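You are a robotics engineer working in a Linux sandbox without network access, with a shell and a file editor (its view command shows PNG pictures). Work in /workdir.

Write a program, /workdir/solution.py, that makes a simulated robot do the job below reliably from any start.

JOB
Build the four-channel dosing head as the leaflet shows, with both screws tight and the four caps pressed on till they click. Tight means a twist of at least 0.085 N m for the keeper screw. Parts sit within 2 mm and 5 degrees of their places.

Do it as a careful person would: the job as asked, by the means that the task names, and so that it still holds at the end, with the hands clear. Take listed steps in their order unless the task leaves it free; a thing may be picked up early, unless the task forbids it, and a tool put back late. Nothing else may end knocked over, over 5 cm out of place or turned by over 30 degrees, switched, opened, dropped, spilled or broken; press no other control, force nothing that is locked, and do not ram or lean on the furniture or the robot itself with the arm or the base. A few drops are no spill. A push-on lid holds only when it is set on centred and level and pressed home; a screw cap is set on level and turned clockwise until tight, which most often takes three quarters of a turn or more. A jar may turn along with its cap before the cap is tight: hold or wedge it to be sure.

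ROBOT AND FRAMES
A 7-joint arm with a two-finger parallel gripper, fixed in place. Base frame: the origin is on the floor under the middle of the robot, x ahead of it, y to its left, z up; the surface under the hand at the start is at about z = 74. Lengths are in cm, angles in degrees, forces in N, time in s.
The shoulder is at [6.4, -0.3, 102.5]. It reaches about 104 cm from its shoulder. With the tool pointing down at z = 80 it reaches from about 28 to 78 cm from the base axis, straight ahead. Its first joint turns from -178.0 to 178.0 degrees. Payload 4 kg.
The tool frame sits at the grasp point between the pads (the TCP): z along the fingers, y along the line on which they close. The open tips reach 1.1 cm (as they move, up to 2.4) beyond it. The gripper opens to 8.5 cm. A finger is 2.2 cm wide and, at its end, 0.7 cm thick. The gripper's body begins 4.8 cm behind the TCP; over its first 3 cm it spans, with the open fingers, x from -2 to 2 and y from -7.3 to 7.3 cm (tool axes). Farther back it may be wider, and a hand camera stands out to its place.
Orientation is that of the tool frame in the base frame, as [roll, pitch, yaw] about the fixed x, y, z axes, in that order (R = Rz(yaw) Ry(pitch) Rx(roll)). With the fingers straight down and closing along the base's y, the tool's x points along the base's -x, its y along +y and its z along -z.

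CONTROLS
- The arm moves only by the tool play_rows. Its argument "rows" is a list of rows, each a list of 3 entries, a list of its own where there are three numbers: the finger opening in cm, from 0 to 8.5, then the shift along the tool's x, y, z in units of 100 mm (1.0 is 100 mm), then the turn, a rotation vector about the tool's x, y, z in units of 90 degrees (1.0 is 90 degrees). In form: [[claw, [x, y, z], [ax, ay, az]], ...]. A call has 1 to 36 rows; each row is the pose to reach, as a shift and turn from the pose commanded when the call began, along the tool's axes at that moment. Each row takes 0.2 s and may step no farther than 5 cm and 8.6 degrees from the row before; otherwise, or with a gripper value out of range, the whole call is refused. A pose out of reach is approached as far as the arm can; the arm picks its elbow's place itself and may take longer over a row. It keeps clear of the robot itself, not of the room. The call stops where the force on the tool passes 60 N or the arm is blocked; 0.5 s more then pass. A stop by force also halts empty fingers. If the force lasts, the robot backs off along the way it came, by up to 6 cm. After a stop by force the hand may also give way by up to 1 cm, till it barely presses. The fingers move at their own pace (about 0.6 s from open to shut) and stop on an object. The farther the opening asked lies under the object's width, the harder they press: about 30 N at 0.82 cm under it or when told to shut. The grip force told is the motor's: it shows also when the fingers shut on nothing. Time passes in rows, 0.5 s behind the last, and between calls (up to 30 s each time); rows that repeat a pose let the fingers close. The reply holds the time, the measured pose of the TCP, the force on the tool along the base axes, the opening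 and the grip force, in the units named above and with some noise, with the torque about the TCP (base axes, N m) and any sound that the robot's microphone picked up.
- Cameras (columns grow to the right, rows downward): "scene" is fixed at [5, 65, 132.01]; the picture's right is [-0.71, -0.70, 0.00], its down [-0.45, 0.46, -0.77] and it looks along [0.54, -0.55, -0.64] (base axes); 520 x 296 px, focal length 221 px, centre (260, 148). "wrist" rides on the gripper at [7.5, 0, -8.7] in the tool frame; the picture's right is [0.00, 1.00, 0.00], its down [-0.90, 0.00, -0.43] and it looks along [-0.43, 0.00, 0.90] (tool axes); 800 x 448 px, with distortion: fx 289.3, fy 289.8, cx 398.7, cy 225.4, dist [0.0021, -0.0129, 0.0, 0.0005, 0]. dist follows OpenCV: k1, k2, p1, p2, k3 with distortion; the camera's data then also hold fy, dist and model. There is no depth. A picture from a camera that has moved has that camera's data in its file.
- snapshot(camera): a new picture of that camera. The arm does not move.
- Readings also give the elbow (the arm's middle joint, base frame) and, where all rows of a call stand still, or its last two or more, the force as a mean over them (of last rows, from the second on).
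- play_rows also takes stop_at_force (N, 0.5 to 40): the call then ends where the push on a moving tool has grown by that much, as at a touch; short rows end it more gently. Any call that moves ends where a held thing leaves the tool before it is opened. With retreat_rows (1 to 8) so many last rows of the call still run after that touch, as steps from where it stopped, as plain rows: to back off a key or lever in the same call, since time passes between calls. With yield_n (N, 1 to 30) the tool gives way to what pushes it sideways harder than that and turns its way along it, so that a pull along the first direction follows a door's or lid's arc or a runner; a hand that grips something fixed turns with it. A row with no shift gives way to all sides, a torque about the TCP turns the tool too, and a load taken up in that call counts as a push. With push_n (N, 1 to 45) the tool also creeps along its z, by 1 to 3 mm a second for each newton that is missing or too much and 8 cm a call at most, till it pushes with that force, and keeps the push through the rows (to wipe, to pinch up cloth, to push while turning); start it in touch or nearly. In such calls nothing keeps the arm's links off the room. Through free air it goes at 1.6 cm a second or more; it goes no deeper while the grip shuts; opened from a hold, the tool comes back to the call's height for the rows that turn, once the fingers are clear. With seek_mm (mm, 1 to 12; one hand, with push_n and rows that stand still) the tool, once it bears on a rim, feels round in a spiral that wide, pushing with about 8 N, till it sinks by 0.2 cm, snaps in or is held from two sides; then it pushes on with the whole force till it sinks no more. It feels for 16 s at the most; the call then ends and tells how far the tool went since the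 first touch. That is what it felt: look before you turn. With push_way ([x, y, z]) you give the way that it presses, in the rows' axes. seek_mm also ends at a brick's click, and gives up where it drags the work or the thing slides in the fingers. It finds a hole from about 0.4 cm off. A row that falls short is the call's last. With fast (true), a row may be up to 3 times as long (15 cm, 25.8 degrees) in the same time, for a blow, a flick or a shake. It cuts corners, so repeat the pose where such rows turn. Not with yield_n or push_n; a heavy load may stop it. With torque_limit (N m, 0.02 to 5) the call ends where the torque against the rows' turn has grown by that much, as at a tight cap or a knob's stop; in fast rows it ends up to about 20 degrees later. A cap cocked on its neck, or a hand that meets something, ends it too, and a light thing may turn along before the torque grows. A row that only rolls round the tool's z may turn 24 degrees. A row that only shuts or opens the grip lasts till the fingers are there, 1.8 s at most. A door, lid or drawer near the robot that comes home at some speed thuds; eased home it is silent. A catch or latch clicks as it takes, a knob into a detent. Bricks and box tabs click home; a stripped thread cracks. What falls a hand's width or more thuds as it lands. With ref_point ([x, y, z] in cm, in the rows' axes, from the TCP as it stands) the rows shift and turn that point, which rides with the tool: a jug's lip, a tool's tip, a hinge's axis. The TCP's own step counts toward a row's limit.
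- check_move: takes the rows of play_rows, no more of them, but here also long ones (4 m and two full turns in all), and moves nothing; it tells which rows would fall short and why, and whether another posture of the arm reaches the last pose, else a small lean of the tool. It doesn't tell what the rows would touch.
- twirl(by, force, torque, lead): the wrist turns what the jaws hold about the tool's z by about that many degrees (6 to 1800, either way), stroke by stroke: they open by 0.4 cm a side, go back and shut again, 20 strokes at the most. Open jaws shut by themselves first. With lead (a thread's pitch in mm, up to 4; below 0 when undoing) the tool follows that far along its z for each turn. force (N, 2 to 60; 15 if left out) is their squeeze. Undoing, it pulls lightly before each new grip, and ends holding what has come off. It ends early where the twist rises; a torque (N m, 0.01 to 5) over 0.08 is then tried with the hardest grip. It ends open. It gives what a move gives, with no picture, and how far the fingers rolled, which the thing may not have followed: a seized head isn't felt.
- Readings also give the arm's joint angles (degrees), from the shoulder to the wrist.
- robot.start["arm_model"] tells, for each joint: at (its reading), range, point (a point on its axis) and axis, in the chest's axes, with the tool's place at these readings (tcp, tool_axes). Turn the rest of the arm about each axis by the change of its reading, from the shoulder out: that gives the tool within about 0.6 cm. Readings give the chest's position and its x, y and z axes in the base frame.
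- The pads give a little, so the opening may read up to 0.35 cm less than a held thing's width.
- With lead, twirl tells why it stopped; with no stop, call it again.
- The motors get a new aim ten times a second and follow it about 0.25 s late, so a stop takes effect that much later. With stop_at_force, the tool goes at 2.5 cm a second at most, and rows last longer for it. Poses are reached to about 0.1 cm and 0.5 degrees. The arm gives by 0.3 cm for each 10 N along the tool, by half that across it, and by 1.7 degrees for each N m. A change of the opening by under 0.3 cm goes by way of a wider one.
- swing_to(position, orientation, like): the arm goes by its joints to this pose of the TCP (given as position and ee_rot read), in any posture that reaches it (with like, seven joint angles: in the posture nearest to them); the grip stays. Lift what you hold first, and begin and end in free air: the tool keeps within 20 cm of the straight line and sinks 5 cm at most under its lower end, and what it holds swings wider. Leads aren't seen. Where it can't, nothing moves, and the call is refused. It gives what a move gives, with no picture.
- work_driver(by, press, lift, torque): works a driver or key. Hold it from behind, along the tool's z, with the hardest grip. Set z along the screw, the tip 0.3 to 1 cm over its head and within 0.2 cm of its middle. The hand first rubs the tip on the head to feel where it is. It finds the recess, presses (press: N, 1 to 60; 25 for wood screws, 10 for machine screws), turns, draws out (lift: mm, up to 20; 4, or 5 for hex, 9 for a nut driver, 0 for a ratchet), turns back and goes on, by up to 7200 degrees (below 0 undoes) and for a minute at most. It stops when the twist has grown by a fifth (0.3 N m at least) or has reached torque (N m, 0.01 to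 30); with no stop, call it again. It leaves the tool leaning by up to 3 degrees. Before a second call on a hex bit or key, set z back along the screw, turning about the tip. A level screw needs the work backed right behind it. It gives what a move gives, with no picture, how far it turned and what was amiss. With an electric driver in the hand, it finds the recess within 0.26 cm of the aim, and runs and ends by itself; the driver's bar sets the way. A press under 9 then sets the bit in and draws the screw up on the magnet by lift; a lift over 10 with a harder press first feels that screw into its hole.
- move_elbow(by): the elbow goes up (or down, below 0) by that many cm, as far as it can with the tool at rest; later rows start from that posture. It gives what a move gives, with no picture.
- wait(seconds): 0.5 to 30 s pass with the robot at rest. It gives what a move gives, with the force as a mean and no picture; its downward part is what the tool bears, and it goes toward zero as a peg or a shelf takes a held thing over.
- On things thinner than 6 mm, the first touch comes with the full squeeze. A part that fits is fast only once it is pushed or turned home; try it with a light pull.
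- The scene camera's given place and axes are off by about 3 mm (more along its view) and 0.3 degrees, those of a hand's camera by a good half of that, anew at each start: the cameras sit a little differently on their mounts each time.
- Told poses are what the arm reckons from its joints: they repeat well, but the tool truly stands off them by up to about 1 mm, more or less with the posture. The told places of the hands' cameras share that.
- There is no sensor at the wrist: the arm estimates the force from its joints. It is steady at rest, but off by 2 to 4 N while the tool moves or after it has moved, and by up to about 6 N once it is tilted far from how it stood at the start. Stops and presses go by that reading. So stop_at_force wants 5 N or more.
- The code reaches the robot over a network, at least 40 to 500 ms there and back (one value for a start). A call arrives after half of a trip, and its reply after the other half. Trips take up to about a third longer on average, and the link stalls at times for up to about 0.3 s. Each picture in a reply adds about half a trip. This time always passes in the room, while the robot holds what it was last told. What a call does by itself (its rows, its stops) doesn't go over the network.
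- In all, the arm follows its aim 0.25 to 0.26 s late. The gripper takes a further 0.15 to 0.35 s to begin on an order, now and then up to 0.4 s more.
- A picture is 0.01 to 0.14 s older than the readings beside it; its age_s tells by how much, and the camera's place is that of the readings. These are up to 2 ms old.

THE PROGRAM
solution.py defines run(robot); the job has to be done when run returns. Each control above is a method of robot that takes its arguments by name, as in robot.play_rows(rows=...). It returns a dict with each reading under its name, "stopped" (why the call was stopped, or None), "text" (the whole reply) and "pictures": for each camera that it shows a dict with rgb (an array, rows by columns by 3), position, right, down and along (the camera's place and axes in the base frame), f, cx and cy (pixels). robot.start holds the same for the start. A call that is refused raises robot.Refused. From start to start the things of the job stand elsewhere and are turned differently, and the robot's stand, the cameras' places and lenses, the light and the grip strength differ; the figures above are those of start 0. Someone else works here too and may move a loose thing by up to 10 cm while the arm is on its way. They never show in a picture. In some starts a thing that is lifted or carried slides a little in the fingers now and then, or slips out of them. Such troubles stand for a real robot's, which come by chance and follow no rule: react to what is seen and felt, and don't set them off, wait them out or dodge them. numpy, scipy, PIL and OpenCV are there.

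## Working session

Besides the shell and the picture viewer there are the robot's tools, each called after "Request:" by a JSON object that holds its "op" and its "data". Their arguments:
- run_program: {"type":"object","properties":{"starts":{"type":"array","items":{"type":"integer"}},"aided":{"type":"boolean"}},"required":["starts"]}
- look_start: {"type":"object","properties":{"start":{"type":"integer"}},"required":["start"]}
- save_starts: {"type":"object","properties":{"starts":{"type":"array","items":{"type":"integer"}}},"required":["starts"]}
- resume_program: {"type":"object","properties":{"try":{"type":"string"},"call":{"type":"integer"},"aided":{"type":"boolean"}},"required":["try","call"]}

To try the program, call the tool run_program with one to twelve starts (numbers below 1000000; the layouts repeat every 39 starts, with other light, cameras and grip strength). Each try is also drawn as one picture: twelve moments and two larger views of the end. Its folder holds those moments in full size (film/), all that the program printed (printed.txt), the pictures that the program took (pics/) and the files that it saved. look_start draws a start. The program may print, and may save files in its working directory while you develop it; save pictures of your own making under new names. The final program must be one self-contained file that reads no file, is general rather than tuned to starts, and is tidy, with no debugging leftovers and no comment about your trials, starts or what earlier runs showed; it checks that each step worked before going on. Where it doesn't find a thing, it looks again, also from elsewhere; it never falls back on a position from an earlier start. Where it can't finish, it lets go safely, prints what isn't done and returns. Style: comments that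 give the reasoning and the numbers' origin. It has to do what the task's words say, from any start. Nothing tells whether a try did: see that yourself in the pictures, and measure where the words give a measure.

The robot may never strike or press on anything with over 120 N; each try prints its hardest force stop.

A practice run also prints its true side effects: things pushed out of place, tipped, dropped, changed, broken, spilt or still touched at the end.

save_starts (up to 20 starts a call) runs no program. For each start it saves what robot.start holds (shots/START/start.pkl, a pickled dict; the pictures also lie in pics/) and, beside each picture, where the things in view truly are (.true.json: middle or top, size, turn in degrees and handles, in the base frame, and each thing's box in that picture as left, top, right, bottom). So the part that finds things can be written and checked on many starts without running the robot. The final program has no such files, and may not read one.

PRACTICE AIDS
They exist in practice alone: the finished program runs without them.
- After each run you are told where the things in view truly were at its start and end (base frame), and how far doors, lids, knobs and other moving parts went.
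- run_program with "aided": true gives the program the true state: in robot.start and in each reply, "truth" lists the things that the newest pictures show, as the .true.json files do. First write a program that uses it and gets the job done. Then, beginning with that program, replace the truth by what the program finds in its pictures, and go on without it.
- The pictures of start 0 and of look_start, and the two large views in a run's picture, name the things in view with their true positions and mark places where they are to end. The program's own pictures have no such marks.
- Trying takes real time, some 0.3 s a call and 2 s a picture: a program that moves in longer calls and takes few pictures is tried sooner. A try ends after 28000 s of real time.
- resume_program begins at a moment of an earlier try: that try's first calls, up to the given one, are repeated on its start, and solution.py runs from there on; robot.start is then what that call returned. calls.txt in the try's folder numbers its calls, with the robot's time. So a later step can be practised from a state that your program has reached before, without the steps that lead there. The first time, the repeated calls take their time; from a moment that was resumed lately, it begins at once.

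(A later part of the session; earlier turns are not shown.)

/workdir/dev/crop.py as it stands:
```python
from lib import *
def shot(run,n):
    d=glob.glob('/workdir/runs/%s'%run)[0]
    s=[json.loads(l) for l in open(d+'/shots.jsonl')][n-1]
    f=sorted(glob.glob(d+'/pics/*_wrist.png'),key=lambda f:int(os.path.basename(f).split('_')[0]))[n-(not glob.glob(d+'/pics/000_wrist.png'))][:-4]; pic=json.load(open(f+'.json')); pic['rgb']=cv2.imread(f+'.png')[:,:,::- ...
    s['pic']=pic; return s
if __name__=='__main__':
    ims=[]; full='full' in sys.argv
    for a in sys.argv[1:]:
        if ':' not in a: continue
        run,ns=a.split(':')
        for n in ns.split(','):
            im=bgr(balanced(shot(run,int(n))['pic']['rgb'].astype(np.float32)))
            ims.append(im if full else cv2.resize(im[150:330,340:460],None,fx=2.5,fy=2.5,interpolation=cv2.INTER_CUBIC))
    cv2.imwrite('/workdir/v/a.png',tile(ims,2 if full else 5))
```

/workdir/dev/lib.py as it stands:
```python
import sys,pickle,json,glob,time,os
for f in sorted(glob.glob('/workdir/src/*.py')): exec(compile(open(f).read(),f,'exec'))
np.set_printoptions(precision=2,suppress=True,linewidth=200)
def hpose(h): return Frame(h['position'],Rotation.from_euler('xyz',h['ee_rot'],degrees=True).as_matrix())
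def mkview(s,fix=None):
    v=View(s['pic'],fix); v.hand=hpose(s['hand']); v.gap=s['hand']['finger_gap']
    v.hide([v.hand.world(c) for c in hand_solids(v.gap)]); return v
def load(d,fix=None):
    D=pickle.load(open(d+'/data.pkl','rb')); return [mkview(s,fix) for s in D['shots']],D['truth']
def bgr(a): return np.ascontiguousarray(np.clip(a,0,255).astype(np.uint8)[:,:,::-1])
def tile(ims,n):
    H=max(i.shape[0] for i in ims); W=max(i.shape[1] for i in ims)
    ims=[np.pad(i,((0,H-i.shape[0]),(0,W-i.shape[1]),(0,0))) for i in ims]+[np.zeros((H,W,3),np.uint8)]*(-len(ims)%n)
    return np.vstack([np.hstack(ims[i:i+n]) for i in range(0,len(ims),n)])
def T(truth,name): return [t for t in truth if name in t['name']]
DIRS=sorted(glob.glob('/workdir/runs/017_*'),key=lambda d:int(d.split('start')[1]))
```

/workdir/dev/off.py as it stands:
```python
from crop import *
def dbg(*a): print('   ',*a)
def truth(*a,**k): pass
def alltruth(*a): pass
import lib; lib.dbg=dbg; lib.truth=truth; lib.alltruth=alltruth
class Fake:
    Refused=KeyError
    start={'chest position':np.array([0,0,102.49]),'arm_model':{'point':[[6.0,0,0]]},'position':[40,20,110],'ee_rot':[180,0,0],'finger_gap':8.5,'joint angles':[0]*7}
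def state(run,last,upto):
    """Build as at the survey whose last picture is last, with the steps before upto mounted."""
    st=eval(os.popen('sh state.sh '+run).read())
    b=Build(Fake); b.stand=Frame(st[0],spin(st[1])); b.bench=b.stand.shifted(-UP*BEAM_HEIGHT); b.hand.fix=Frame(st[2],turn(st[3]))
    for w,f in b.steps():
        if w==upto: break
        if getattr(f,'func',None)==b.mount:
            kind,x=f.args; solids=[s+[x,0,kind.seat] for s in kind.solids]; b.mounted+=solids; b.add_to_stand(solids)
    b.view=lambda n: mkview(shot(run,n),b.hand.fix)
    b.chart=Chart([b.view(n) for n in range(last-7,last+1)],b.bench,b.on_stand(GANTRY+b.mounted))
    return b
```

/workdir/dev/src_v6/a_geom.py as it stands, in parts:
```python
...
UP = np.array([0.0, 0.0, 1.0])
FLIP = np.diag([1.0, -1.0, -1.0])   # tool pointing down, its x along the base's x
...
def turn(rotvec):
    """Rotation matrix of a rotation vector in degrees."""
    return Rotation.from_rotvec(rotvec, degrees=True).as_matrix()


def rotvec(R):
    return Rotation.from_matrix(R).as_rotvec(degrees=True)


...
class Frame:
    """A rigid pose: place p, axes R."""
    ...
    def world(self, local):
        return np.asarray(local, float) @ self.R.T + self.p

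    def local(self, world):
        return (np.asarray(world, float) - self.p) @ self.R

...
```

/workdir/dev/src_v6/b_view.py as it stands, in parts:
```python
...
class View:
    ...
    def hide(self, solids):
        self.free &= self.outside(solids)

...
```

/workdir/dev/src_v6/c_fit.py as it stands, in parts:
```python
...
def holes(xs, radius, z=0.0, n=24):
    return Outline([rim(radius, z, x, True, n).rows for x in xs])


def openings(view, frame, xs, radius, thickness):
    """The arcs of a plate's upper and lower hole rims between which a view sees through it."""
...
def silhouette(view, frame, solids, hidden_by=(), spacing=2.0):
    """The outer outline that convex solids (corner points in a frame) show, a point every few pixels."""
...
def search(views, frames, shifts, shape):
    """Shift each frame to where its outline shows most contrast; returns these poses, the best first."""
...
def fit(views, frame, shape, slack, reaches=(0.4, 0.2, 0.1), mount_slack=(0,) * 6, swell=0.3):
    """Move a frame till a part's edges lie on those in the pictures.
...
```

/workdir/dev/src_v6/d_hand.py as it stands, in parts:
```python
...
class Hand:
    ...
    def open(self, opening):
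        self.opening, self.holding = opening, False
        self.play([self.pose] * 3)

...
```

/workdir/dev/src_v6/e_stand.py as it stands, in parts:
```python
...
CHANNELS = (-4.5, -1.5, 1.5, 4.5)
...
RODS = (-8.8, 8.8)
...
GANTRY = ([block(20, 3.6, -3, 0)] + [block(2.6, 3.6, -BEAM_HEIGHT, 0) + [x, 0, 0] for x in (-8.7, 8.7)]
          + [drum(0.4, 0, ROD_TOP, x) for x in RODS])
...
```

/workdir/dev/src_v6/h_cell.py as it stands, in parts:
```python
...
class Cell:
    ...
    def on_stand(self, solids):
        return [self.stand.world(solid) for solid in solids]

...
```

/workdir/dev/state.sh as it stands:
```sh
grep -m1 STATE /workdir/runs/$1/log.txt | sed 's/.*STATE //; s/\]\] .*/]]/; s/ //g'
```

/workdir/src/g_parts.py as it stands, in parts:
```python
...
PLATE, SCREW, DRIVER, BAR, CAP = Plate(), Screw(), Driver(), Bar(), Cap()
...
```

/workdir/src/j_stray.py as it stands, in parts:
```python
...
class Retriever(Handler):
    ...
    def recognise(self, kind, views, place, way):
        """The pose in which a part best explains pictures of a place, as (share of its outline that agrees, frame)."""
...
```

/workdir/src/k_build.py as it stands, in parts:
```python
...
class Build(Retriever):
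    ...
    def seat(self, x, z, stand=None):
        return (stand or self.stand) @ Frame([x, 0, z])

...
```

View /workdir/v/a.png

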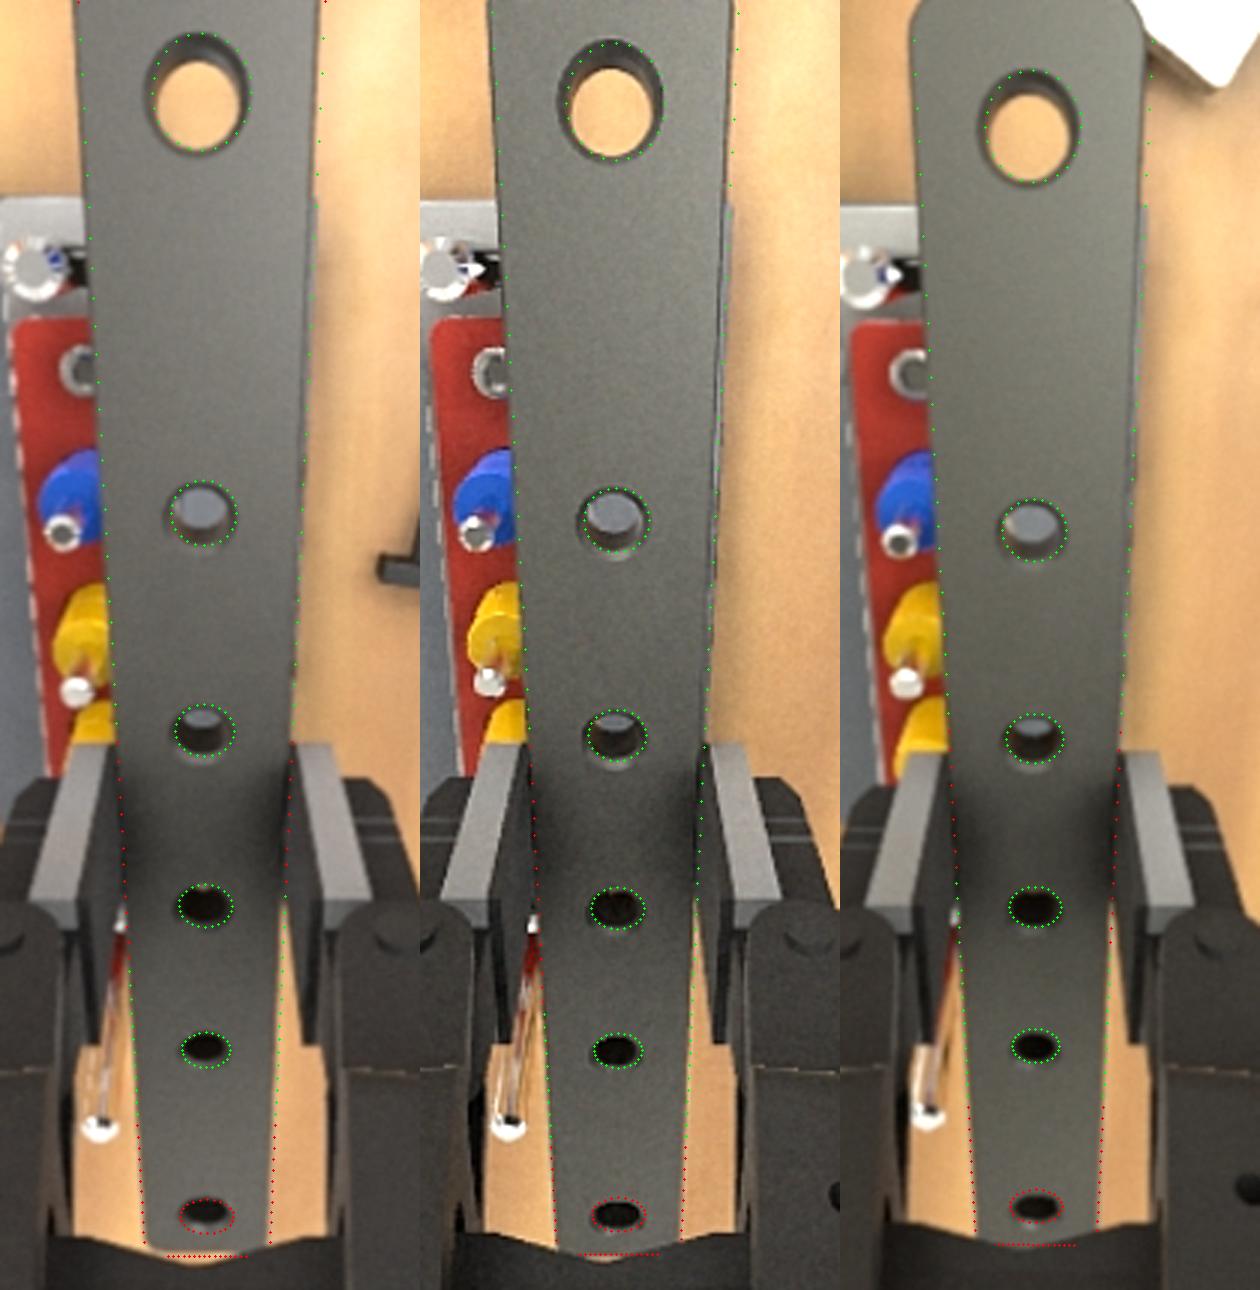

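```bash
cd /workdir/dev; python - <<'E'
import glob,re
o=[]
for f in sorted(glob.glob('../runs/*/log.txt')):
    if '032_start121' in f: continue
    cur=''
    for l in open(f):
        if '== ' in l: cur=l
        m=re.search(r' examined ([\d.]+)',l)
        if m and 'bar ' in cur and 'barrel' not in cur: o.append(float(m.group(1)))
print(sorted(o))
E
cat > t41.py <<'E'
from off import *
import re
def sh1(v,f): return [(silhouette(v,f,BAR.head),unlike),(openings(v,f,RODS,0.5,1.0),unlike)]
def sh2(v,f): return [(silhouette(v,f,BAR.head),unlike),(holes(CHANNELS,0.4,-0.05)+holes(RODS,0.5,-0.05),unlike)]
def sh3(v,f): return [(silhouette(v,f,BAR.head),unlike),(openings(v,f,RODS,0.5,1.0)+openings(v,f,CHANNELS,0.37,1.0),unlike)]
R=[]
for f in sorted(glob.glob('../runs/02[78]_*/log.txt')+glob.glob('../runs/032_*/log.txt')):
    run=f.split('/')[2]; T=open(f).read()
    if '== mount drive bar' not in T: continue
    L=T.split('== mount drive bar')[1].split('\n')[:9]
    if any('TROUBLE' in l for l in L[:7]): continue
    g=[l for l in L if ' gripped ' in l][0]; h=[float(x) for x in re.findall(r'-?\d+\.\d*',g)][1:4]
    s=[l for l in L if ' stand ' in l][0]; n=int(re.search(r' p(\d+)',s).group(1)); sn=[float(x) for x in re.findall(r'-?\d+\.\d*',s)]
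    d=float(re.search(r' down (-?[\d.]+)',[l for l in L if ' down ' in l][0]).group(1))
    st=eval(os.popen('sh state.sh '+run).read()); fix=Frame(st[2],turn(st[3]))
    v=mkview(shot(run,n),fix); F=v.hand@Frame(h,FLIP); s='%s %5.2f'%(run[9:],d)
    for sh in (sh1,sh3):
        p,a=fit([v],F,sh,(.3,.2,.15,0,3,1),(.4,.2,.1)); s+='  | %.2f %5.2f %5.2f %5.2f  %5.2f %5.2f'%(a,*F.local(p.p),*rotvec(F.R.T@p.R)[1:])
    print(s)
E
python t41.py | sort -k2 -n
cat > t42.py <<'E'
from off import *
b=state('032_start121',130,'drive bar'); vs=[b.view(n) for n in (152,153,154)]
for lift in (0,2.4,3.0):
    place=b.seat(0,BAR.seat).world(BAR.blob)+UP*lift
    for v in vs: v.hide([s for s in b.on_stand(GANTRY+b.mounted) if s[:,2].max()>place[2]+1])
    m,p=b.recognise(BAR,vs,place,b.stand.yaw); print(lift,m,b.stand.local(p.p),rotvec(b.stand.R.T@p.R),np.array([f[0] for f in b.families]))
    vs=[b.view(n) for n in (152,153,154)]
E
python t42.py
```

```text
[0.05, 0.05, 0.06, 0.06, 0.06, 0.06, 0.06, 0.06, 0.07, 0.07, 0.07, 0.07, 0.07, 0.07, 0.08, 0.1, 0.1, 0.1, 0.1, 0.11, 0.11, 0.11, 0.12, 0.13, 0.13, 0.13, 0.13, 0.14, 0.14, 0.14, 0.15, 0.15, 0.15, 0.16, 0.17, 0.19, 0.2, 0.21, 0.21, 0.21, 0.21, 0.21, 0.22, 0.23, 0.24, 0.25, 0.25, 0.26, 0.26, 0.27, 0.28, 0.3, 0.33, 0.35, 0.35, 0.4, 0.41, 0.5, 0.7, 0.74, 0.74, 0.76, 0.82, 0.89]
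100 -0.02  | 0.69  0.06 -0.02  0.17   1.45 -0.39  | 0.73  0.02 -0.03  0.15   0.99 -0.30
109 -0.01  | 0.71 -0.10  0.03  0.00  -0.63  0.11  | 0.64 -0.05  0.05  0.09   0.51  0.01
117 -0.01  | 0.72 -0.05  0.08 -0.01  -0.70  0.05  | 0.65  0.01  0.09  0.08   0.73 -0.11
101  0.00  | 0.61  0.08  0.11  0.22   4.84 -0.51  | 0.54  0.06  0.12  0.24   5.31 -0.48
107 -0.00  | 0.64 -0.03 -0.02  0.00  -0.41 -0.11  | 0.66  0.02  0.01  0.14   1.07 -0.28
102  0.01  | 0.66 -0.05 -0.02  0.17   0.31 -0.08  | 0.68 -0.02 -0.02  0.16   0.69 -0.07
112  0.01  | 0.54  0.00 -0.01  0.18   2.33 -0.06  | 0.54 -0.07 -0.02  0.16   0.98 -0.05
118  0.01  | 0.66 -0.03 -0.01  0.08   0.17  0.20  | 0.68 -0.03 -0.01  0.14   0.60  0.25
114  0.02  | 0.68 -0.06  0.05 -0.00  -0.00  0.04  | 0.65 -0.03  0.04  0.04   0.87  0.10
120  0.02  | 0.58  0.04  0.05  0.24   2.23  0.12  | 0.61  0.01  0.08  0.18   1.65 -0.05
129  0.02  | 0.49 -0.03  0.02  0.16   1.48  0.06  | 0.52 -0.07  0.01  0.14   1.02  0.11
122  0.03  | 0.69 -0.07 -0.01  0.04  -0.59  0.25  | 0.65 -0.02  0.01  0.14   0.66  0.10
116  0.04  | 0.73 -0.00 -0.07  0.02  -0.15  0.24  | 0.69  0.01 -0.06  0.08   0.52  0.20
128  0.04  | 0.65 -0.05  0.06  0.01  -0.68  0.09  | 0.65 -0.01  0.07  0.11   0.47 -0.04
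103  0.05  | 0.67 -0.10 -0.07  0.12   1.09 -0.06  | 0.69 -0.09 -0.07  0.14   1.42 -0.07
113  2.21  | 0.71 -0.00 -0.08  0.06  -0.41  0.00  | 0.68  0.03 -0.07  0.13   0.52 -0.06
127  3.29  | 0.66 -0.13 -0.07  0.18   1.39 -0.21  | 0.66 -0.18 -0.08  0.15   0.55 -0.12
130  3.29  | 0.74  0.13  0.16  0.13   1.45 -0.26  | 0.73  0.08  0.15  0.14   1.16 -0.22
108  3.30  | 0.63 -0.08  0.09  0.07   0.18 -0.03  | 0.65 -0.04  0.10  0.13   1.10 -0.05
106  3.34  | 0.65  0.12 -0.06  0.00   5.77  0.11  | 0.60 -0.16 -0.05  0.07   4.82  0.22
126  3.34  | 0.75 -0.12  0.12  0.03  -0.64  0.27  | 0.73 -0.07  0.14  0.11   0.77  0.09
104  3.50  | 0.56 -0.07  0.28  0.09  -2.02 -0.08  | 0.57  0.06  0.32  0.05   0.98  0.00
121  3.50  | 0.51  0.03  0.06  0.21   2.09  0.47  | 0.52 -0.01  0.09  0.09   1.06  0.33
0 0.24715245327102803 [-0.25 -0.52  4.62] [ 0.    0.   -1.89] [0.25 0.07 0.14 0.24 0.16]
2.4 0.5618975413540631 [-0.18 -0.47  6.29] [ 0.16 -7.37 -1.36] [0.29 0.07 0.13 0.56 0.04]
3.0 0.5619314381270903 [-0.18 -0.47  6.29] [ 0.11 -7.36 -1.37] [0.29 0.07 0.13 0.56 0.03]
```

```bash
cd /workdir; wc -l src/*.py; cat /tmp/ed.py; free -m
```

```text
   120 src/a_geom.py
   186 src/b_view.py
   198 src/c_fit.py
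   208 src/d_hand.py
    43 src/e_stand.py
   155 src/f_chart.py
   269 src/g_parts.py
   177 src/h_cell.py
   194 src/i_handle.py
   422 src/j_stray.py
   333 src/k_build.py
  2305 total
import re
def sub(f,old,new,n=1):
    p='/workdir/src/'+f; s=open(p).read()
    assert s.count(old)>=1,(f,old[:60]); assert n!=1 or s.count(old)==1,(f,'many',old[:60])
    open(p,'w').write(s.replace(old,new))
def between(f,a,b,new):
    p='/workdir/src/'+f; s=open(p).read()
    assert s.count(a)==1,(f,a,s.count(a)); i=s.index(a); j=s.index(b,i+1) if b else len(s)
    open(p,'w').write(s[:i]+new+s[j:])
               total        used        free      shared  buff/cache   available
Mem:            3984         336        3503          13         384        3647
Swap:              0           0           0
```

```bash
cd /workdir; cat src/k_build.py
```

```text
# ---------------------------------------------------------------- the build
TIGHT_SCREW = 1.5   # the top of a screw's head over the beam, when it bears on the level plate
PITCH = 0.1         # how far a screw sinks in a turn
TWIST = 0.15        # N m, well over the 0.085 asked for
HOLSTER_HEIGHT = 3.4   # the top of the driver's holder over the bench
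ANY_YAW = range(0, 360, 5)


class Build(Retriever):
    def __init__(self, robot):
        super().__init__(robot)
        self.bit_at = None   # the screw that the driver's tip is at
        self.heads = dict.fromkeys(SCREW_HOLES, SCREW.seat)

    def persist(self, step, *arguments):
        """Do a step; after a trouble get clear and do it again."""
        trouble = None
        for _ in range(9):
            try:
                if trouble:
                    self.get_clear(isinstance(trouble, Blocked))
                return step(*arguments)
            except Trouble as latest:
                trouble = latest
                print("Trying again:", trouble)
                dbg("TROUBLE", trouble, self.hand.pose.p, self.hand.reply["joint angles"])  #dbg
        raise Unfinished(str(trouble))

    def get_clear(self, untangle):
        hand, self.bit_at = self.hand, None
        self.astray = not hand.holding
        if self.stand is None:
            return
        ways = [UP * 3] + [-hand.pose.R[:, 2] * distance for distance in (3, 6, 9)]
        hand.feel(self.way_out(hand.pose, self.probes(), ways)[0], 0.4, 15)
        if untangle:
            # A swing may sink by 5 cm, so it starts that much above the height of travel.
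            hand.feel(UP * max(self.bench.p[2] + TRAVEL + 5 - hand.pose.world(self.probes())[:, 2].min(), 0.5), 0.5, 15)
            pose = hand.within_reach(hand.pose)
            if hand.reaches(pose):
                hand.straighten(pose)

    def seat(self, x, z, stand=None):
        return (stand or self.stand) @ Frame([x, 0, z])

    def aim_at(self, target, yaws):
        """The target, turned as the held part is best lowered to it."""
        yaw, cost = self.best_yaw(self.kind, self.held, target, yaws)
        dbg("yaw", yaw, round(cost, 2))  #dbg
        if cost == np.inf:
            self.lay_aside(standing=not self.kind.long)
            raise Trouble("the %s cannot be brought to its place in this grip" % self.kind.name)
        return target @ Frame([0, 0, 0], spin(yaw))

    def approach(self, place, height):
        """Bring the held part over a place on the stand; returns the place as it shows from there."""
        on_stand = self.stand.inverse() @ place
        for again in (False, True):
            over = self.pose_for(self.stand @ on_stand).shifted(UP * height)
            if over.R[2, 0] < -0.3:
                self.travel(over)   # the camera is beside the beam, too low to measure it
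                break
            # A slab would hide the beam: it is held to one side, with the camera over the beam's end.
            aside = 0 if self.kind.along == 2 else 2.5 * over.R[:, 1] + 1.5 * at_height(over.R[:, 0], 0)
            self.travel(over.shifted(aside))
            stand = self.stand_from_here()
            if stand:
                return stand @ on_stand
            if not again:
                self.relocate_stand()
        return self.stand @ on_stand

    def insert(self, kind, x, may_stay):
        """Fetch a part and let it go in its place."""
        if self.driver_home:   # it has been used to push the part free
            self.return_driver()
            self.astray = True
        self.destination, self.may_stay = self.seat(x, kind.seat), may_stay
        if not self.hand.holding:
            self.obtain(kind)
        if not self.hand.holding:
            return   # it has dropped into its place
        for again in (False, True):
            if again:
                self.relocate_stand()
            place = self.aim_at(self.seat(x, kind.seat), ANY_YAW if kind.round else (0, 180))
            if self.lower(self.approach(place, kind.stroke + 2.0)):
                self.hand.open(self.hand.gap + 0.9)   # there is little room between the channels
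                return
        self.lay_aside(standing=not kind.long)   # a new grip may do better
        raise Trouble("the %s would not go in" % kind.name)

    def press(self, x, height, gap, force):
        """Press on the stand's load with the fingertips; returns how far above a height over the beam they stop."""
        hand = self.hand
        hand.rise(4.0, 1.0)
        hand.opening = gap
        yaw = self.stand.yaw + 180 * (hand.pose.R[:, 0] @ self.stand.R[:, 0] < 0)
        self.travel(Frame(self.stand.world([x, 0, height + 1.9 + tip_reach(gap)]), tool_down(yaw)))
        hand.feel(-UP * 2.6, 0.08, force)
        proud = self.stand.local(hand.pose.world([0, 0, tip_reach(gap)]))[2] - height
        dbg("pressed", round(proud, 2), hand.reply["ft_force"], hand.clicked, "BIG" * int(abs(proud) > 0.2))  #dbg
        hand.rise(1.5, 0.5)
        return proud

    def screw_stands(self, x):
        """A screw that leans in the plate's hole is hardly higher than an upright one, but its head is off the middle."""
        hand, seat = self.hand, self.seat(x, SCREW.seat)
        hand.opening = WIDE_OPEN
        self.travel(hand.within_reach(Frame(seat.p + UP * 18 - hand.pose.R @ CAMERA, hand.pose.R)))
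        view = hand.look()
        head, agree = fit([view], seat, SCREW.shape, (0.3, 0.3, 0, 0, 0, 0), (0.35, 0.2, 0.12))
        dbg("stands", round(agree, 2), seat.local(head.p))  #dbg
        return agree > GOOD_FIT and norm(head.p - seat.p) < 0.35   # upright heads show within 0.2 cm of it

    def mount(self, kind, x):
        """Put a part in, press it home and check its height by that touch."""
        dbg("== mount", kind.name, x)  #dbg
        self.tried, self.pushed = [], []
        for attempt in range(5):
            self.persist(self.insert, kind, x, attempt == 0)
            # Heights repeat to 0.15 cm; a part that is caught, or a cap that has not clicked, stands 0.5 cm proud.
            proud = self.persist(self.press, x, kind.seat + kind.top, kind.touch_gap, kind.press)
            if proud > 0.3:
                proud = self.persist(self.press, x, kind.seat + kind.top, kind.touch_gap, 2 * kind.press)
            if abs(proud) <= 0.3 and (kind is not SCREW or self.persist(self.screw_stands, x)):
                solids = [solid + [x, 0, kind.seat] for solid in kind.solids]
                self.mounted += solids
                self.add_to_stand(solids)
                for view in self.stock.views:
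                    view.hide(self.on_stand(solids))
                truth(kind.name, self.seat(x, kind.seat), look=True)  #dbg
                return
            self.astray = True
        raise Unfinished("the %s does not sit right" % kind.name)

    def find_holster(self):
        """The driver's holder is light, and drawing the driver out may have shifted it: measure where its hole is."""
        def shape(view, frame):
            return [(rim(0.35, hole=True), bright)]

        home, views, near = self.driver_home, [self.look_past_load()], np.arange(-1.5, 1.51, 0.1)
        hole = search(views, [Frame(at_height(home.p, self.bench.p[2] + HOLSTER_HEIGHT))], grid(near, near, [0]), shape)[0]
        hole, agree = fit(views, hole, shape, (0.2, 0.2, 0, 0, 0, 0), (0.15, 0.1))
        dbg("holster", round(agree, 2), hole.p - home.p)  #dbg
        if agree > GOOD_FIT:
            self.driver_home = Frame(at_height(hole.p, home.p[2]), home.R)

    def holster_driver(self, yaws):
        """Put the driver into its holder, turned from how it stood there by one of these yaws; returns its frame."""
        place = self.aim_at(self.driver_home, yaws)
        self.inspect_driver(self.pose_for(place))
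        self.sure = False   # feeling round for the hole would drag the holder along
        for _ in range(2):
            self.travel(self.pose_for(place).shifted(UP * (DRIVER.stroke + 5.0)))
            self.find_holster()
            place = Frame(self.driver_home.p, place.R)
            if self.lower(place):
                self.release(self.hand.gap)
                return place
        self.lay_aside(standing=False)   # a new grip may do better
        raise Trouble("the driver would not go into its holder")

    def hold_driver(self, goal):
        """Have the driver well in the hand, along the tool's axis; one that has fallen or slid gets there by its holder."""
        self.destination, self.may_stay = self.driver_home, False
        for _ in range(4):
            if not self.hand.holding:
                self.obtain(DRIVER)
            if self.held.R[2, 2] < -0.99:
                self.driver_home = self.driver_home or self.source
                tip_shows = self.inspect_driver(goal)
                # A slide comes to about 1 cm; the pads must still cover enough of the handle for another.
                if tip_reach(DRIVER.width) - self.held.p[2] > (1.5 if tip_shows else 2.0):
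                    return
            if self.driver_home is None:
                raise Unfinished("the driver is not in its holder")
            dbg("REGRIP")  #dbg
            self.astray = not self.pick(DRIVER, self.holster_driver(ANY_YAW))
        raise Trouble("the driver does not stay in the fingers")

    def leave_screw(self):
        if self.bit_at is not None:
            self.bit_at = None
            self.hand.rise(2.0, 0.5)

    def aim_driver(self, x, aside):
        """Bring the driver's tip just over a screw's head, as the camera shows it."""
        hand, R = self.hand, tool_down(self.stand.yaw + 90)
        self.hold_driver(Frame(self.stand.world([x, 0, 12]), R))
        hand.call("move_elbow", by=30)
        tip, head = self.held.world(DRIVER.tip), self.seat(x, self.heads[x])
        self.travel(Frame(head.p + UP * 2.7 - R @ tip, R))
        head, agree = fit([hand.look()], head, SCREW.shape, (0.3, 0.3, 0, 0, 0, 0), (0.35, 0.2, 0.12))
        dbg("head", round(agree, 2), self.stand.local(head.p), "tip", tip)  #dbg
        if agree < GOOD_FIT:
            self.relocate_stand()
            raise Trouble("a screw's head does not show")
        hand.land(Frame(head.p + UP * 0.65 - R @ (tip + [aside, 0, 0]), R), tip)

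    def right_driver(self):
        """Stand the tool upright again, turning about the driver's tip: a hex bit binds when it leans."""
        pose, tip = self.hand.pose, self.held.world(DRIVER.tip)
        R = shortest_turn(pose.R[:, 2], -UP) @ pose.R
        upright = Frame(pose.world(tip) - R @ tip, R)
        self.hand.play(straight(pose, upright, 0.15) + [upright])

    def drive(self, x, degrees):
        """Turn a screw by about so many degrees, or till it is tight. Returns how far it went."""
        hand, done = self.hand, 0
        asides = [0.0, 0.0, 0.12, -0.12]   # the tip is known least well along the pads
        while asides:
            if self.bit_at == x:
                self.right_driver()
            else:
                self.leave_screw()
                self.aim_driver(x, asides[0])
            self.bit_at = x
            # Press and lift are those for hex machine screws; undoing may take more twist than tightening did.
            stopped = hand.call("work_driver", by=degrees - done, press=10, lift=5, torque=TWIST if degrees > 0 else 3 * TWIST)
            turned = np.copysign(max(abs(hand.reply["turned"]), 0 if stopped else 60), degrees)
            # A tip that has run off the head turns freely beside it, 0.7 cm or more from its middle.
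            tip = self.seat(x, self.heads[x]).local((hand.pose @ self.held).world(DRIVER.tip))
            on_head = norm(tip[:2]) < 0.55
            tight = on_head and "twist has grown" in (stopped or "")
            missed = not on_head or stopped and not tight
            self.heads[x] = TIGHT_SCREW if tight else max(self.heads[x] - PITCH * turned / 360, TIGHT_SCREW)
            done += turned * on_head
            dbg("drive", x, "TIGHT" if tight else stopped, hand.reply["turned"], done, tip, yaw_and_lean(hand.pose.R)[1], np.round(hand.reply["joint angles"]))  #dbg
            truth("keeper", None, look=True)  #dbg
            if missed:
                asides.pop(0)
            if missed or tip[2] > 0.85:   # the lift leaves it 0.5 cm over the head at most, unless the driver has slid
                self.leave_screw()
            if tight or abs(done) > abs(degrees) - 90:
                return done
        raise Trouble("the driver does not take hold of the screw")

    def draw_down(self, x):
        """Turn a screw till it is tight; returns how far it went."""
        done = self.persist(self.drive, x, 3600)   # it has five or six turns to go
        if done > 3500:
            raise Unfinished("a screw turns without tightening")
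        return done

    def return_driver(self):
        """Leave the driver in its holder as it stood; its handle looks the same turned by half a turn."""
        self.leave_screw()
        if not (self.hand.holding and self.held.R[2, 2] < -0.99):
            self.hold_driver(Frame(self.driver_home.p, tool_down(self.hand.bearing(self.driver_home.p))))
        same_way = self.best_yaw(DRIVER, self.held, self.driver_home, (0,))[1] < np.inf
        self.holster_driver((0,) if same_way else (180,))
        truth("driver", self.driver_home, look=True)  #dbg
        self.driver_home = None

    def tighten(self):
        """Tighten both screws evenly, and check by their height that the twist came from their seating.

        The plate rocks on the outer flanges: a screw drawn down by itself lifts the far end eight times as much,
        and the other screw then locks there. So the first is eased again till the second is down too."""
        dbg("== driver")  #dbg
        first, second = SCREW_HOLES
        self.persist(self.drive, second, 500)   # its thread now holds the far end down
        self.draw_down(first)
        for _ in range(3):
            self.persist(self.drive, first, -200)
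            self.draw_down(second)
            self.draw_down(first)
            # Go over both again till one no longer moves.
            for x in (second, first, second):
                if self.draw_down(x) < 45:
                    break
            self.persist(self.return_driver)
            proud = {x: self.persist(self.press, x, TIGHT_SCREW, 0.0, 6) for x in SCREW_HOLES}
            first, second = sorted(proud, key=proud.get)
            if proud[second] < 0.15:
                return
            self.astray = True
        raise Unfinished("a screw will not go down")

    def steps(self):
        """The leaflet's steps in their order. Each stage begins with a survey that its parts are found in."""
        def stock():
            self.persist(self.take_stock)
            self.taken, self.astray = [], False

        def mounting(kind, x, what):
            return what, functools.partial(self.mount, kind, x)

        channels = list(zip(range(1, 5), CHANNELS, COLOURS))
        return ([(None, functools.partial(self.persist, self.calibrate)), (None, stock)]
                + [mounting(BARRELS[colour], x, "barrel %d" % n) for n, x, colour in channels]
                + [mounting(PLATE, 0, "keeper plate"), (None, stock)]
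                + [mounting(SCREW, x, "screw %d" % n) for n, x in enumerate(SCREW_HOLES, 1)]
                + [("tightening", self.tighten), (None, stock)]
                + [mounting(PLUNGERS[colour], x, "plunger %d" % n) for n, x, colour in channels]
                + [mounting(BAR, 0, "drive bar"), (None, stock)]
                + [mounting(CAP, x, "cap %d" % n) for n, x, _ in channels])

    def tidy_up(self):
        """Put down what is left in the hand after a stop, and bring the driver back if it is out."""
        if self.hand.holding and self.kind is not DRIVER:
            self.lay_aside(standing=not self.kind.long)
        if self.driver_home:
            self.return_driver()

    def withdraw(self):
        """Leave the hand empty and well above the bench."""
        hand = self.hand
        if hand.holding:
            self.lay_aside(standing=not self.kind.long)
        if self.stand:
            self.travel(hand.within_reach(Frame(at_height(hand.pose.p, self.bench.p[2] + 32), hand.pose.R)))


def run(robot):
    robot = Spy(robot)  #dbg
    build = Build(robot)
    steps = build.steps()
    try:
        while steps:
            steps[0][1]()
            steps.pop(0)
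    except Unfinished as reason:
        print("Stopped because %s. Not done: %s." % (reason, ", ".join(what for what, _ in steps if what)))
        dbg("GAVE UP", reason)  #dbg
    for what, step in (("tidy up", build.tidy_up), ("withdraw the hand", build.withdraw)):
        try:
            build.persist(step)
        except Unfinished as reason:
            print("Could not %s, because %s." % (what, reason))
```

```bash
cd /workdir; cat src/f_chart.py
```

```text
# ---------------------------------------------------------------- the survey of the bench
Lump = collections.namedtuple("Lump", "vote place way size")


class Chart:
    """What many pictures agree on, in a grid of cells over the bench.

    A point of a part shows that part's material in every picture; a point in the air does so in a few at most."""
    RES = 4                                   # cells a cm
    CORNER = vec(-50, -28)                    # in the bench frame, which lies under the stand's
    SIZE = vec(100, 68)
    LEVELS = np.arange(0.25, 11.5, 0.5)       # up to the driver's handle, the highest loose thing

    def __init__(self, views, bench, on_stand):
        """on_stand: the solids of the stand's upper part and of what is mounted on it, in the base frame."""
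        self.views, self.bench = views, bench
        self.x, self.y = np.meshgrid(*[c + np.arange(s * self.RES + 1) / self.RES for c, s in zip(self.CORNER, self.SIZE)])
        self.points = bench.world(np.dstack([self.x, self.y, 0 * self.x]))
        self.past_stand = [view.free & view.outside(on_stand) for view in views]
        shares = [materials(view.rgb) for view in views]
        votes = self.vote([np.dstack(list(share.values())) for share in shares], self.LEVELS)
        self.votes = {name: votes[..., i] for i, name in enumerate(shares[0])}
        self.bare = self.votes["wood"][0] > 0.3
        self.gone = np.zeros_like(self.bare)
        self._find_obstacles()

    def vote(self, images, levels):
        """The mean of what each view's image shows at each cell of each level."""
        weight = np.full((len(levels),) + self.x.shape + (1,), 1e-3, np.float32)
        total = np.zeros(weight.shape[:-1] + images[0].shape[2:], np.float32)
        for view, image, past_stand in zip(self.views, images, self.past_stand):
            for k, z in enumerate(levels):
                uv, rays = view.pixel(self.points + UP * z), self.points + UP * z - view.cam.p
                seen = view.lookup(past_stand if z < BEAM_HEIGHT else view.free, uv, cv2.INTER_NEAREST)
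                # Steep views count most: in them one thing seldom hides another.
                steep = (seen * (rays[..., 2] ** 2 / (rays ** 2).sum(-1)) ** 2).astype(np.float32)[..., None]
                total[k] += view.lookup(image.astype(np.float32), uv, cv2.INTER_LINEAR) * steep
                weight[k] += steep
        return total / weight * (weight > 0.3)

    def _disc(self, radius):
        n = int(radius * self.RES)
        return (np.hypot(*np.mgrid[-n:n + 1, -n:n + 1]) <= radius * self.RES).astype(np.uint8)

    def _wider_than(self, mask, width):
        return cv2.morphologyEx(mask.astype(np.uint8), cv2.MORPH_OPEN, self._disc(width / 2)) > 0

    def _find_obstacles(self):
        """Give each footprint a height by its width, and reckon every point's distance from the result."""
        covered = cv2.morphologyEx((~self.bare).astype(np.uint8), cv2.MORPH_CLOSE, self._disc(0.3)) > 0
        wide = self._wider_than(covered, 4.6)
        stand = (np.abs(self.x) < 11) & (np.abs(self.y) < 6)   # it is known better than the chart can show it
        # Only the leaflet and the floor are wider than the stand's base, or run out of the chart.
        vast = self._wider_than(np.pad(covered, 14 * self.RES, constant_values=True), 13)
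        vast = vast[14 * self.RES:-14 * self.RES, 14 * self.RES:-14 * self.RES]
        vast = ndimage.binary_dilation(vast, iterations=3 * self.RES, mask=self._wider_than(covered, 2.0))
        self.open_bench = ~ndimage.binary_dilation(vast, iterations=3) & ~stand
        self.brink = np.maximum(4 - ndimage.distance_transform_edt(~vast) / self.RES, 0)   # grows over the last 4 cm to an edge
        height = np.where(wide, 5.0, 2.2 * (covered & ~self.gone))   # holders; loose parts and their rests
        painted = sum(self.votes[name] for name in ("yellow", "blue", "green")) > 0.6
        tops = (painted * (self.LEVELS[:, None, None] + 1.0)).max(0) * ~self.gone
        height = np.maximum(height, tops) * self.open_bench
        # The leaflet leans away from the robot at 60 degrees and is 27 cm high.
        leaflet = vast & (self.y > 5)
        self.height = np.maximum(height, leaflet * np.minimum(np.cumsum(leaflet, 0) / self.RES * 1.8 + 0.5, 27))
        air = np.arange(0.25, 32, 0.5)[:, None, None] > ndimage.maximum_filter(self.height, 2)[::2, ::2]
        self.distance = (ndimage.distance_transform_edt(air, sampling=0.5) - 0.25).astype(np.float32)
        self.elbow_room = ndimage.distance_transform_edt((self.height == 0) & self.open_bench) / self.RES

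    def forget(self, points, earlier=None):
        """Take a part's footprint off the chart. For one that has fallen, an earlier chart shows what stands beside it."""
        def footprint(points, margin):
            mask = np.zeros_like(self.gone)
            mask[self.cell(points)] = True
            solid = ndimage.binary_fill_holes(ndimage.binary_dilation(mask, self._disc(0.5)))
            return ndimage.binary_dilation(mask | ndimage.binary_erosion(solid, self._disc(0.5)), self._disc(margin))

        own = True
        if earlier:
            lay_there = np.mean(earlier.height[self.cell(points)] > 0) > 0.75
            own = (earlier.height == 0) | footprint(points, 0.6 * lay_there)
            self.bare |= footprint(points[points[:, 2] < self.bench.p[2] + 2], 0.3) & own
        self.gone |= footprint(points, 0.8) & own
        self._find_obstacles()

    def cell(self, points):
        """Row and column under points of the base frame."""
        col, row = np.moveaxis((self.bench.local(points)[..., :2] - self.CORNER) * self.RES, -1, 0)
        return tuple(np.clip(np.rint(i), 0, n - 1).astype(int) for i, n in zip((row, col), self.x.shape))

    def clearance(self, points):
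        q = (self.bench.local(points) - np.r_[self.CORNER, 0.25]) / 0.5
        return ndimage.map_coordinates(self.distance, q.T[::-1], order=1, mode="nearest")

    def _peaks(self, score, least):
        top = ndimage.maximum_filter(score, size=2 * self.RES + 1)
        rows, cols = np.nonzero((score >= top) & (score > least) & self.open_bench)
        return sorted(zip(rows, cols), key=lambda cell: -score[cell])

    def _mean(self, image, kernel):
        return cv2.filter2D(image, -1, (kernel / kernel.sum()).astype(np.float32))

    def blobs(self, material):
        """The middles of compact painted things, at any height."""
        smooth = ndimage.gaussian_filter(self.votes[material], (0.8, 1.4, 1.4))
        found = []
        for cell in self._peaks(smooth.max(0), 0.5):
            column = smooth[(slice(None),) + cell]
            core = np.maximum(column - 0.8 * column.max(), 0)
            found.append(self.points[cell] + UP * (core @ self.LEVELS / core.sum()))
        return found

    def lumps(self, images):
        """The solid lumps that the images agree on, up to the top of the stand, best first."""
        levels = np.arange(0.25, BEAM_HEIGHT + ROD_TOP + 1, 0.5)
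        votes = ndimage.gaussian_filter(self.vote([image[..., None] for image in images], levels)[..., 0], (0.4, 0.7, 0.7))
        labels, _ = ndimage.label(votes > 0.45)
        found = []
        for number, box in enumerate(ndimage.find_objects(labels), 1):
            part = votes[box] * (labels[box] == number)
            k, row, col = np.nonzero(part > 0.8 * part.max())
            places = self.points[row + box[1].start, col + box[2].start] + UP * levels[k + box[0].start, None]
            middle = np.average(places, axis=0, weights=part[k, row, col])
            way = np.linalg.svd((places - middle)[:, :2], full_matrices=False)[2][0]
            found.append(Lump(float(part.max()), middle, heading(way), np.ptp(places[:, :2] @ way)))
        return sorted(found, key=lambda lump: -lump.vote)

    def spots(self, material, z, radius):
        """Small round things that stand by themselves, as (point at height z, how much black is at their foot)."""
        votes = self.votes[material][int(z / 0.5)]
        around = self._disc(radius + 1.2).astype(int)
        core = self._disc(radius + 0.45)
        around -= np.pad(core, (len(around) - len(core)) // 2)
        score = ndimage.gaussian_filter(self._mean(votes, self._disc(radius - 0.15)) - 2 * self._mean(votes, around), 0.7)
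        black = self._mean(self.votes["black"][1], self._disc(0.7))
        return [(self.points[cell] + UP * z, black[cell]) for cell in self._peaks(score, 0.3)]

    def slab(self, material, length, width, heights):
        """The best place for a box of one material with none of it round about, as (score, frame)."""
        n = int((length / 2 + 2) * self.RES)
        rows, cols = np.mgrid[-n:n + 1, -n:n + 1] / self.RES
        best = (0.0, None)
        for yaw in range(0, 180, 3):
            way = flat(yaw)
            out = np.maximum(np.abs(cols * way[0] + rows * way[1]) - length / 2, np.abs(rows * way[0] - cols * way[1]) - width / 2)
            inside, margin = out < 0, (out > 0) & (out < 1.2)
            kernel = (inside / inside.sum() - margin / margin.sum()).astype(np.float32)
            for z in heights:
                score = cv2.filter2D(self.votes[material][int(z / 0.5)], -1, kernel) * self.open_bench
                cell = np.unravel_index(score.argmax(), score.shape)
                if score[cell] > best[0]:
                    best = (float(score[cell]), Frame(self.points[cell] + UP * z, self.bench.R @ spin(yaw)))
        return best
```

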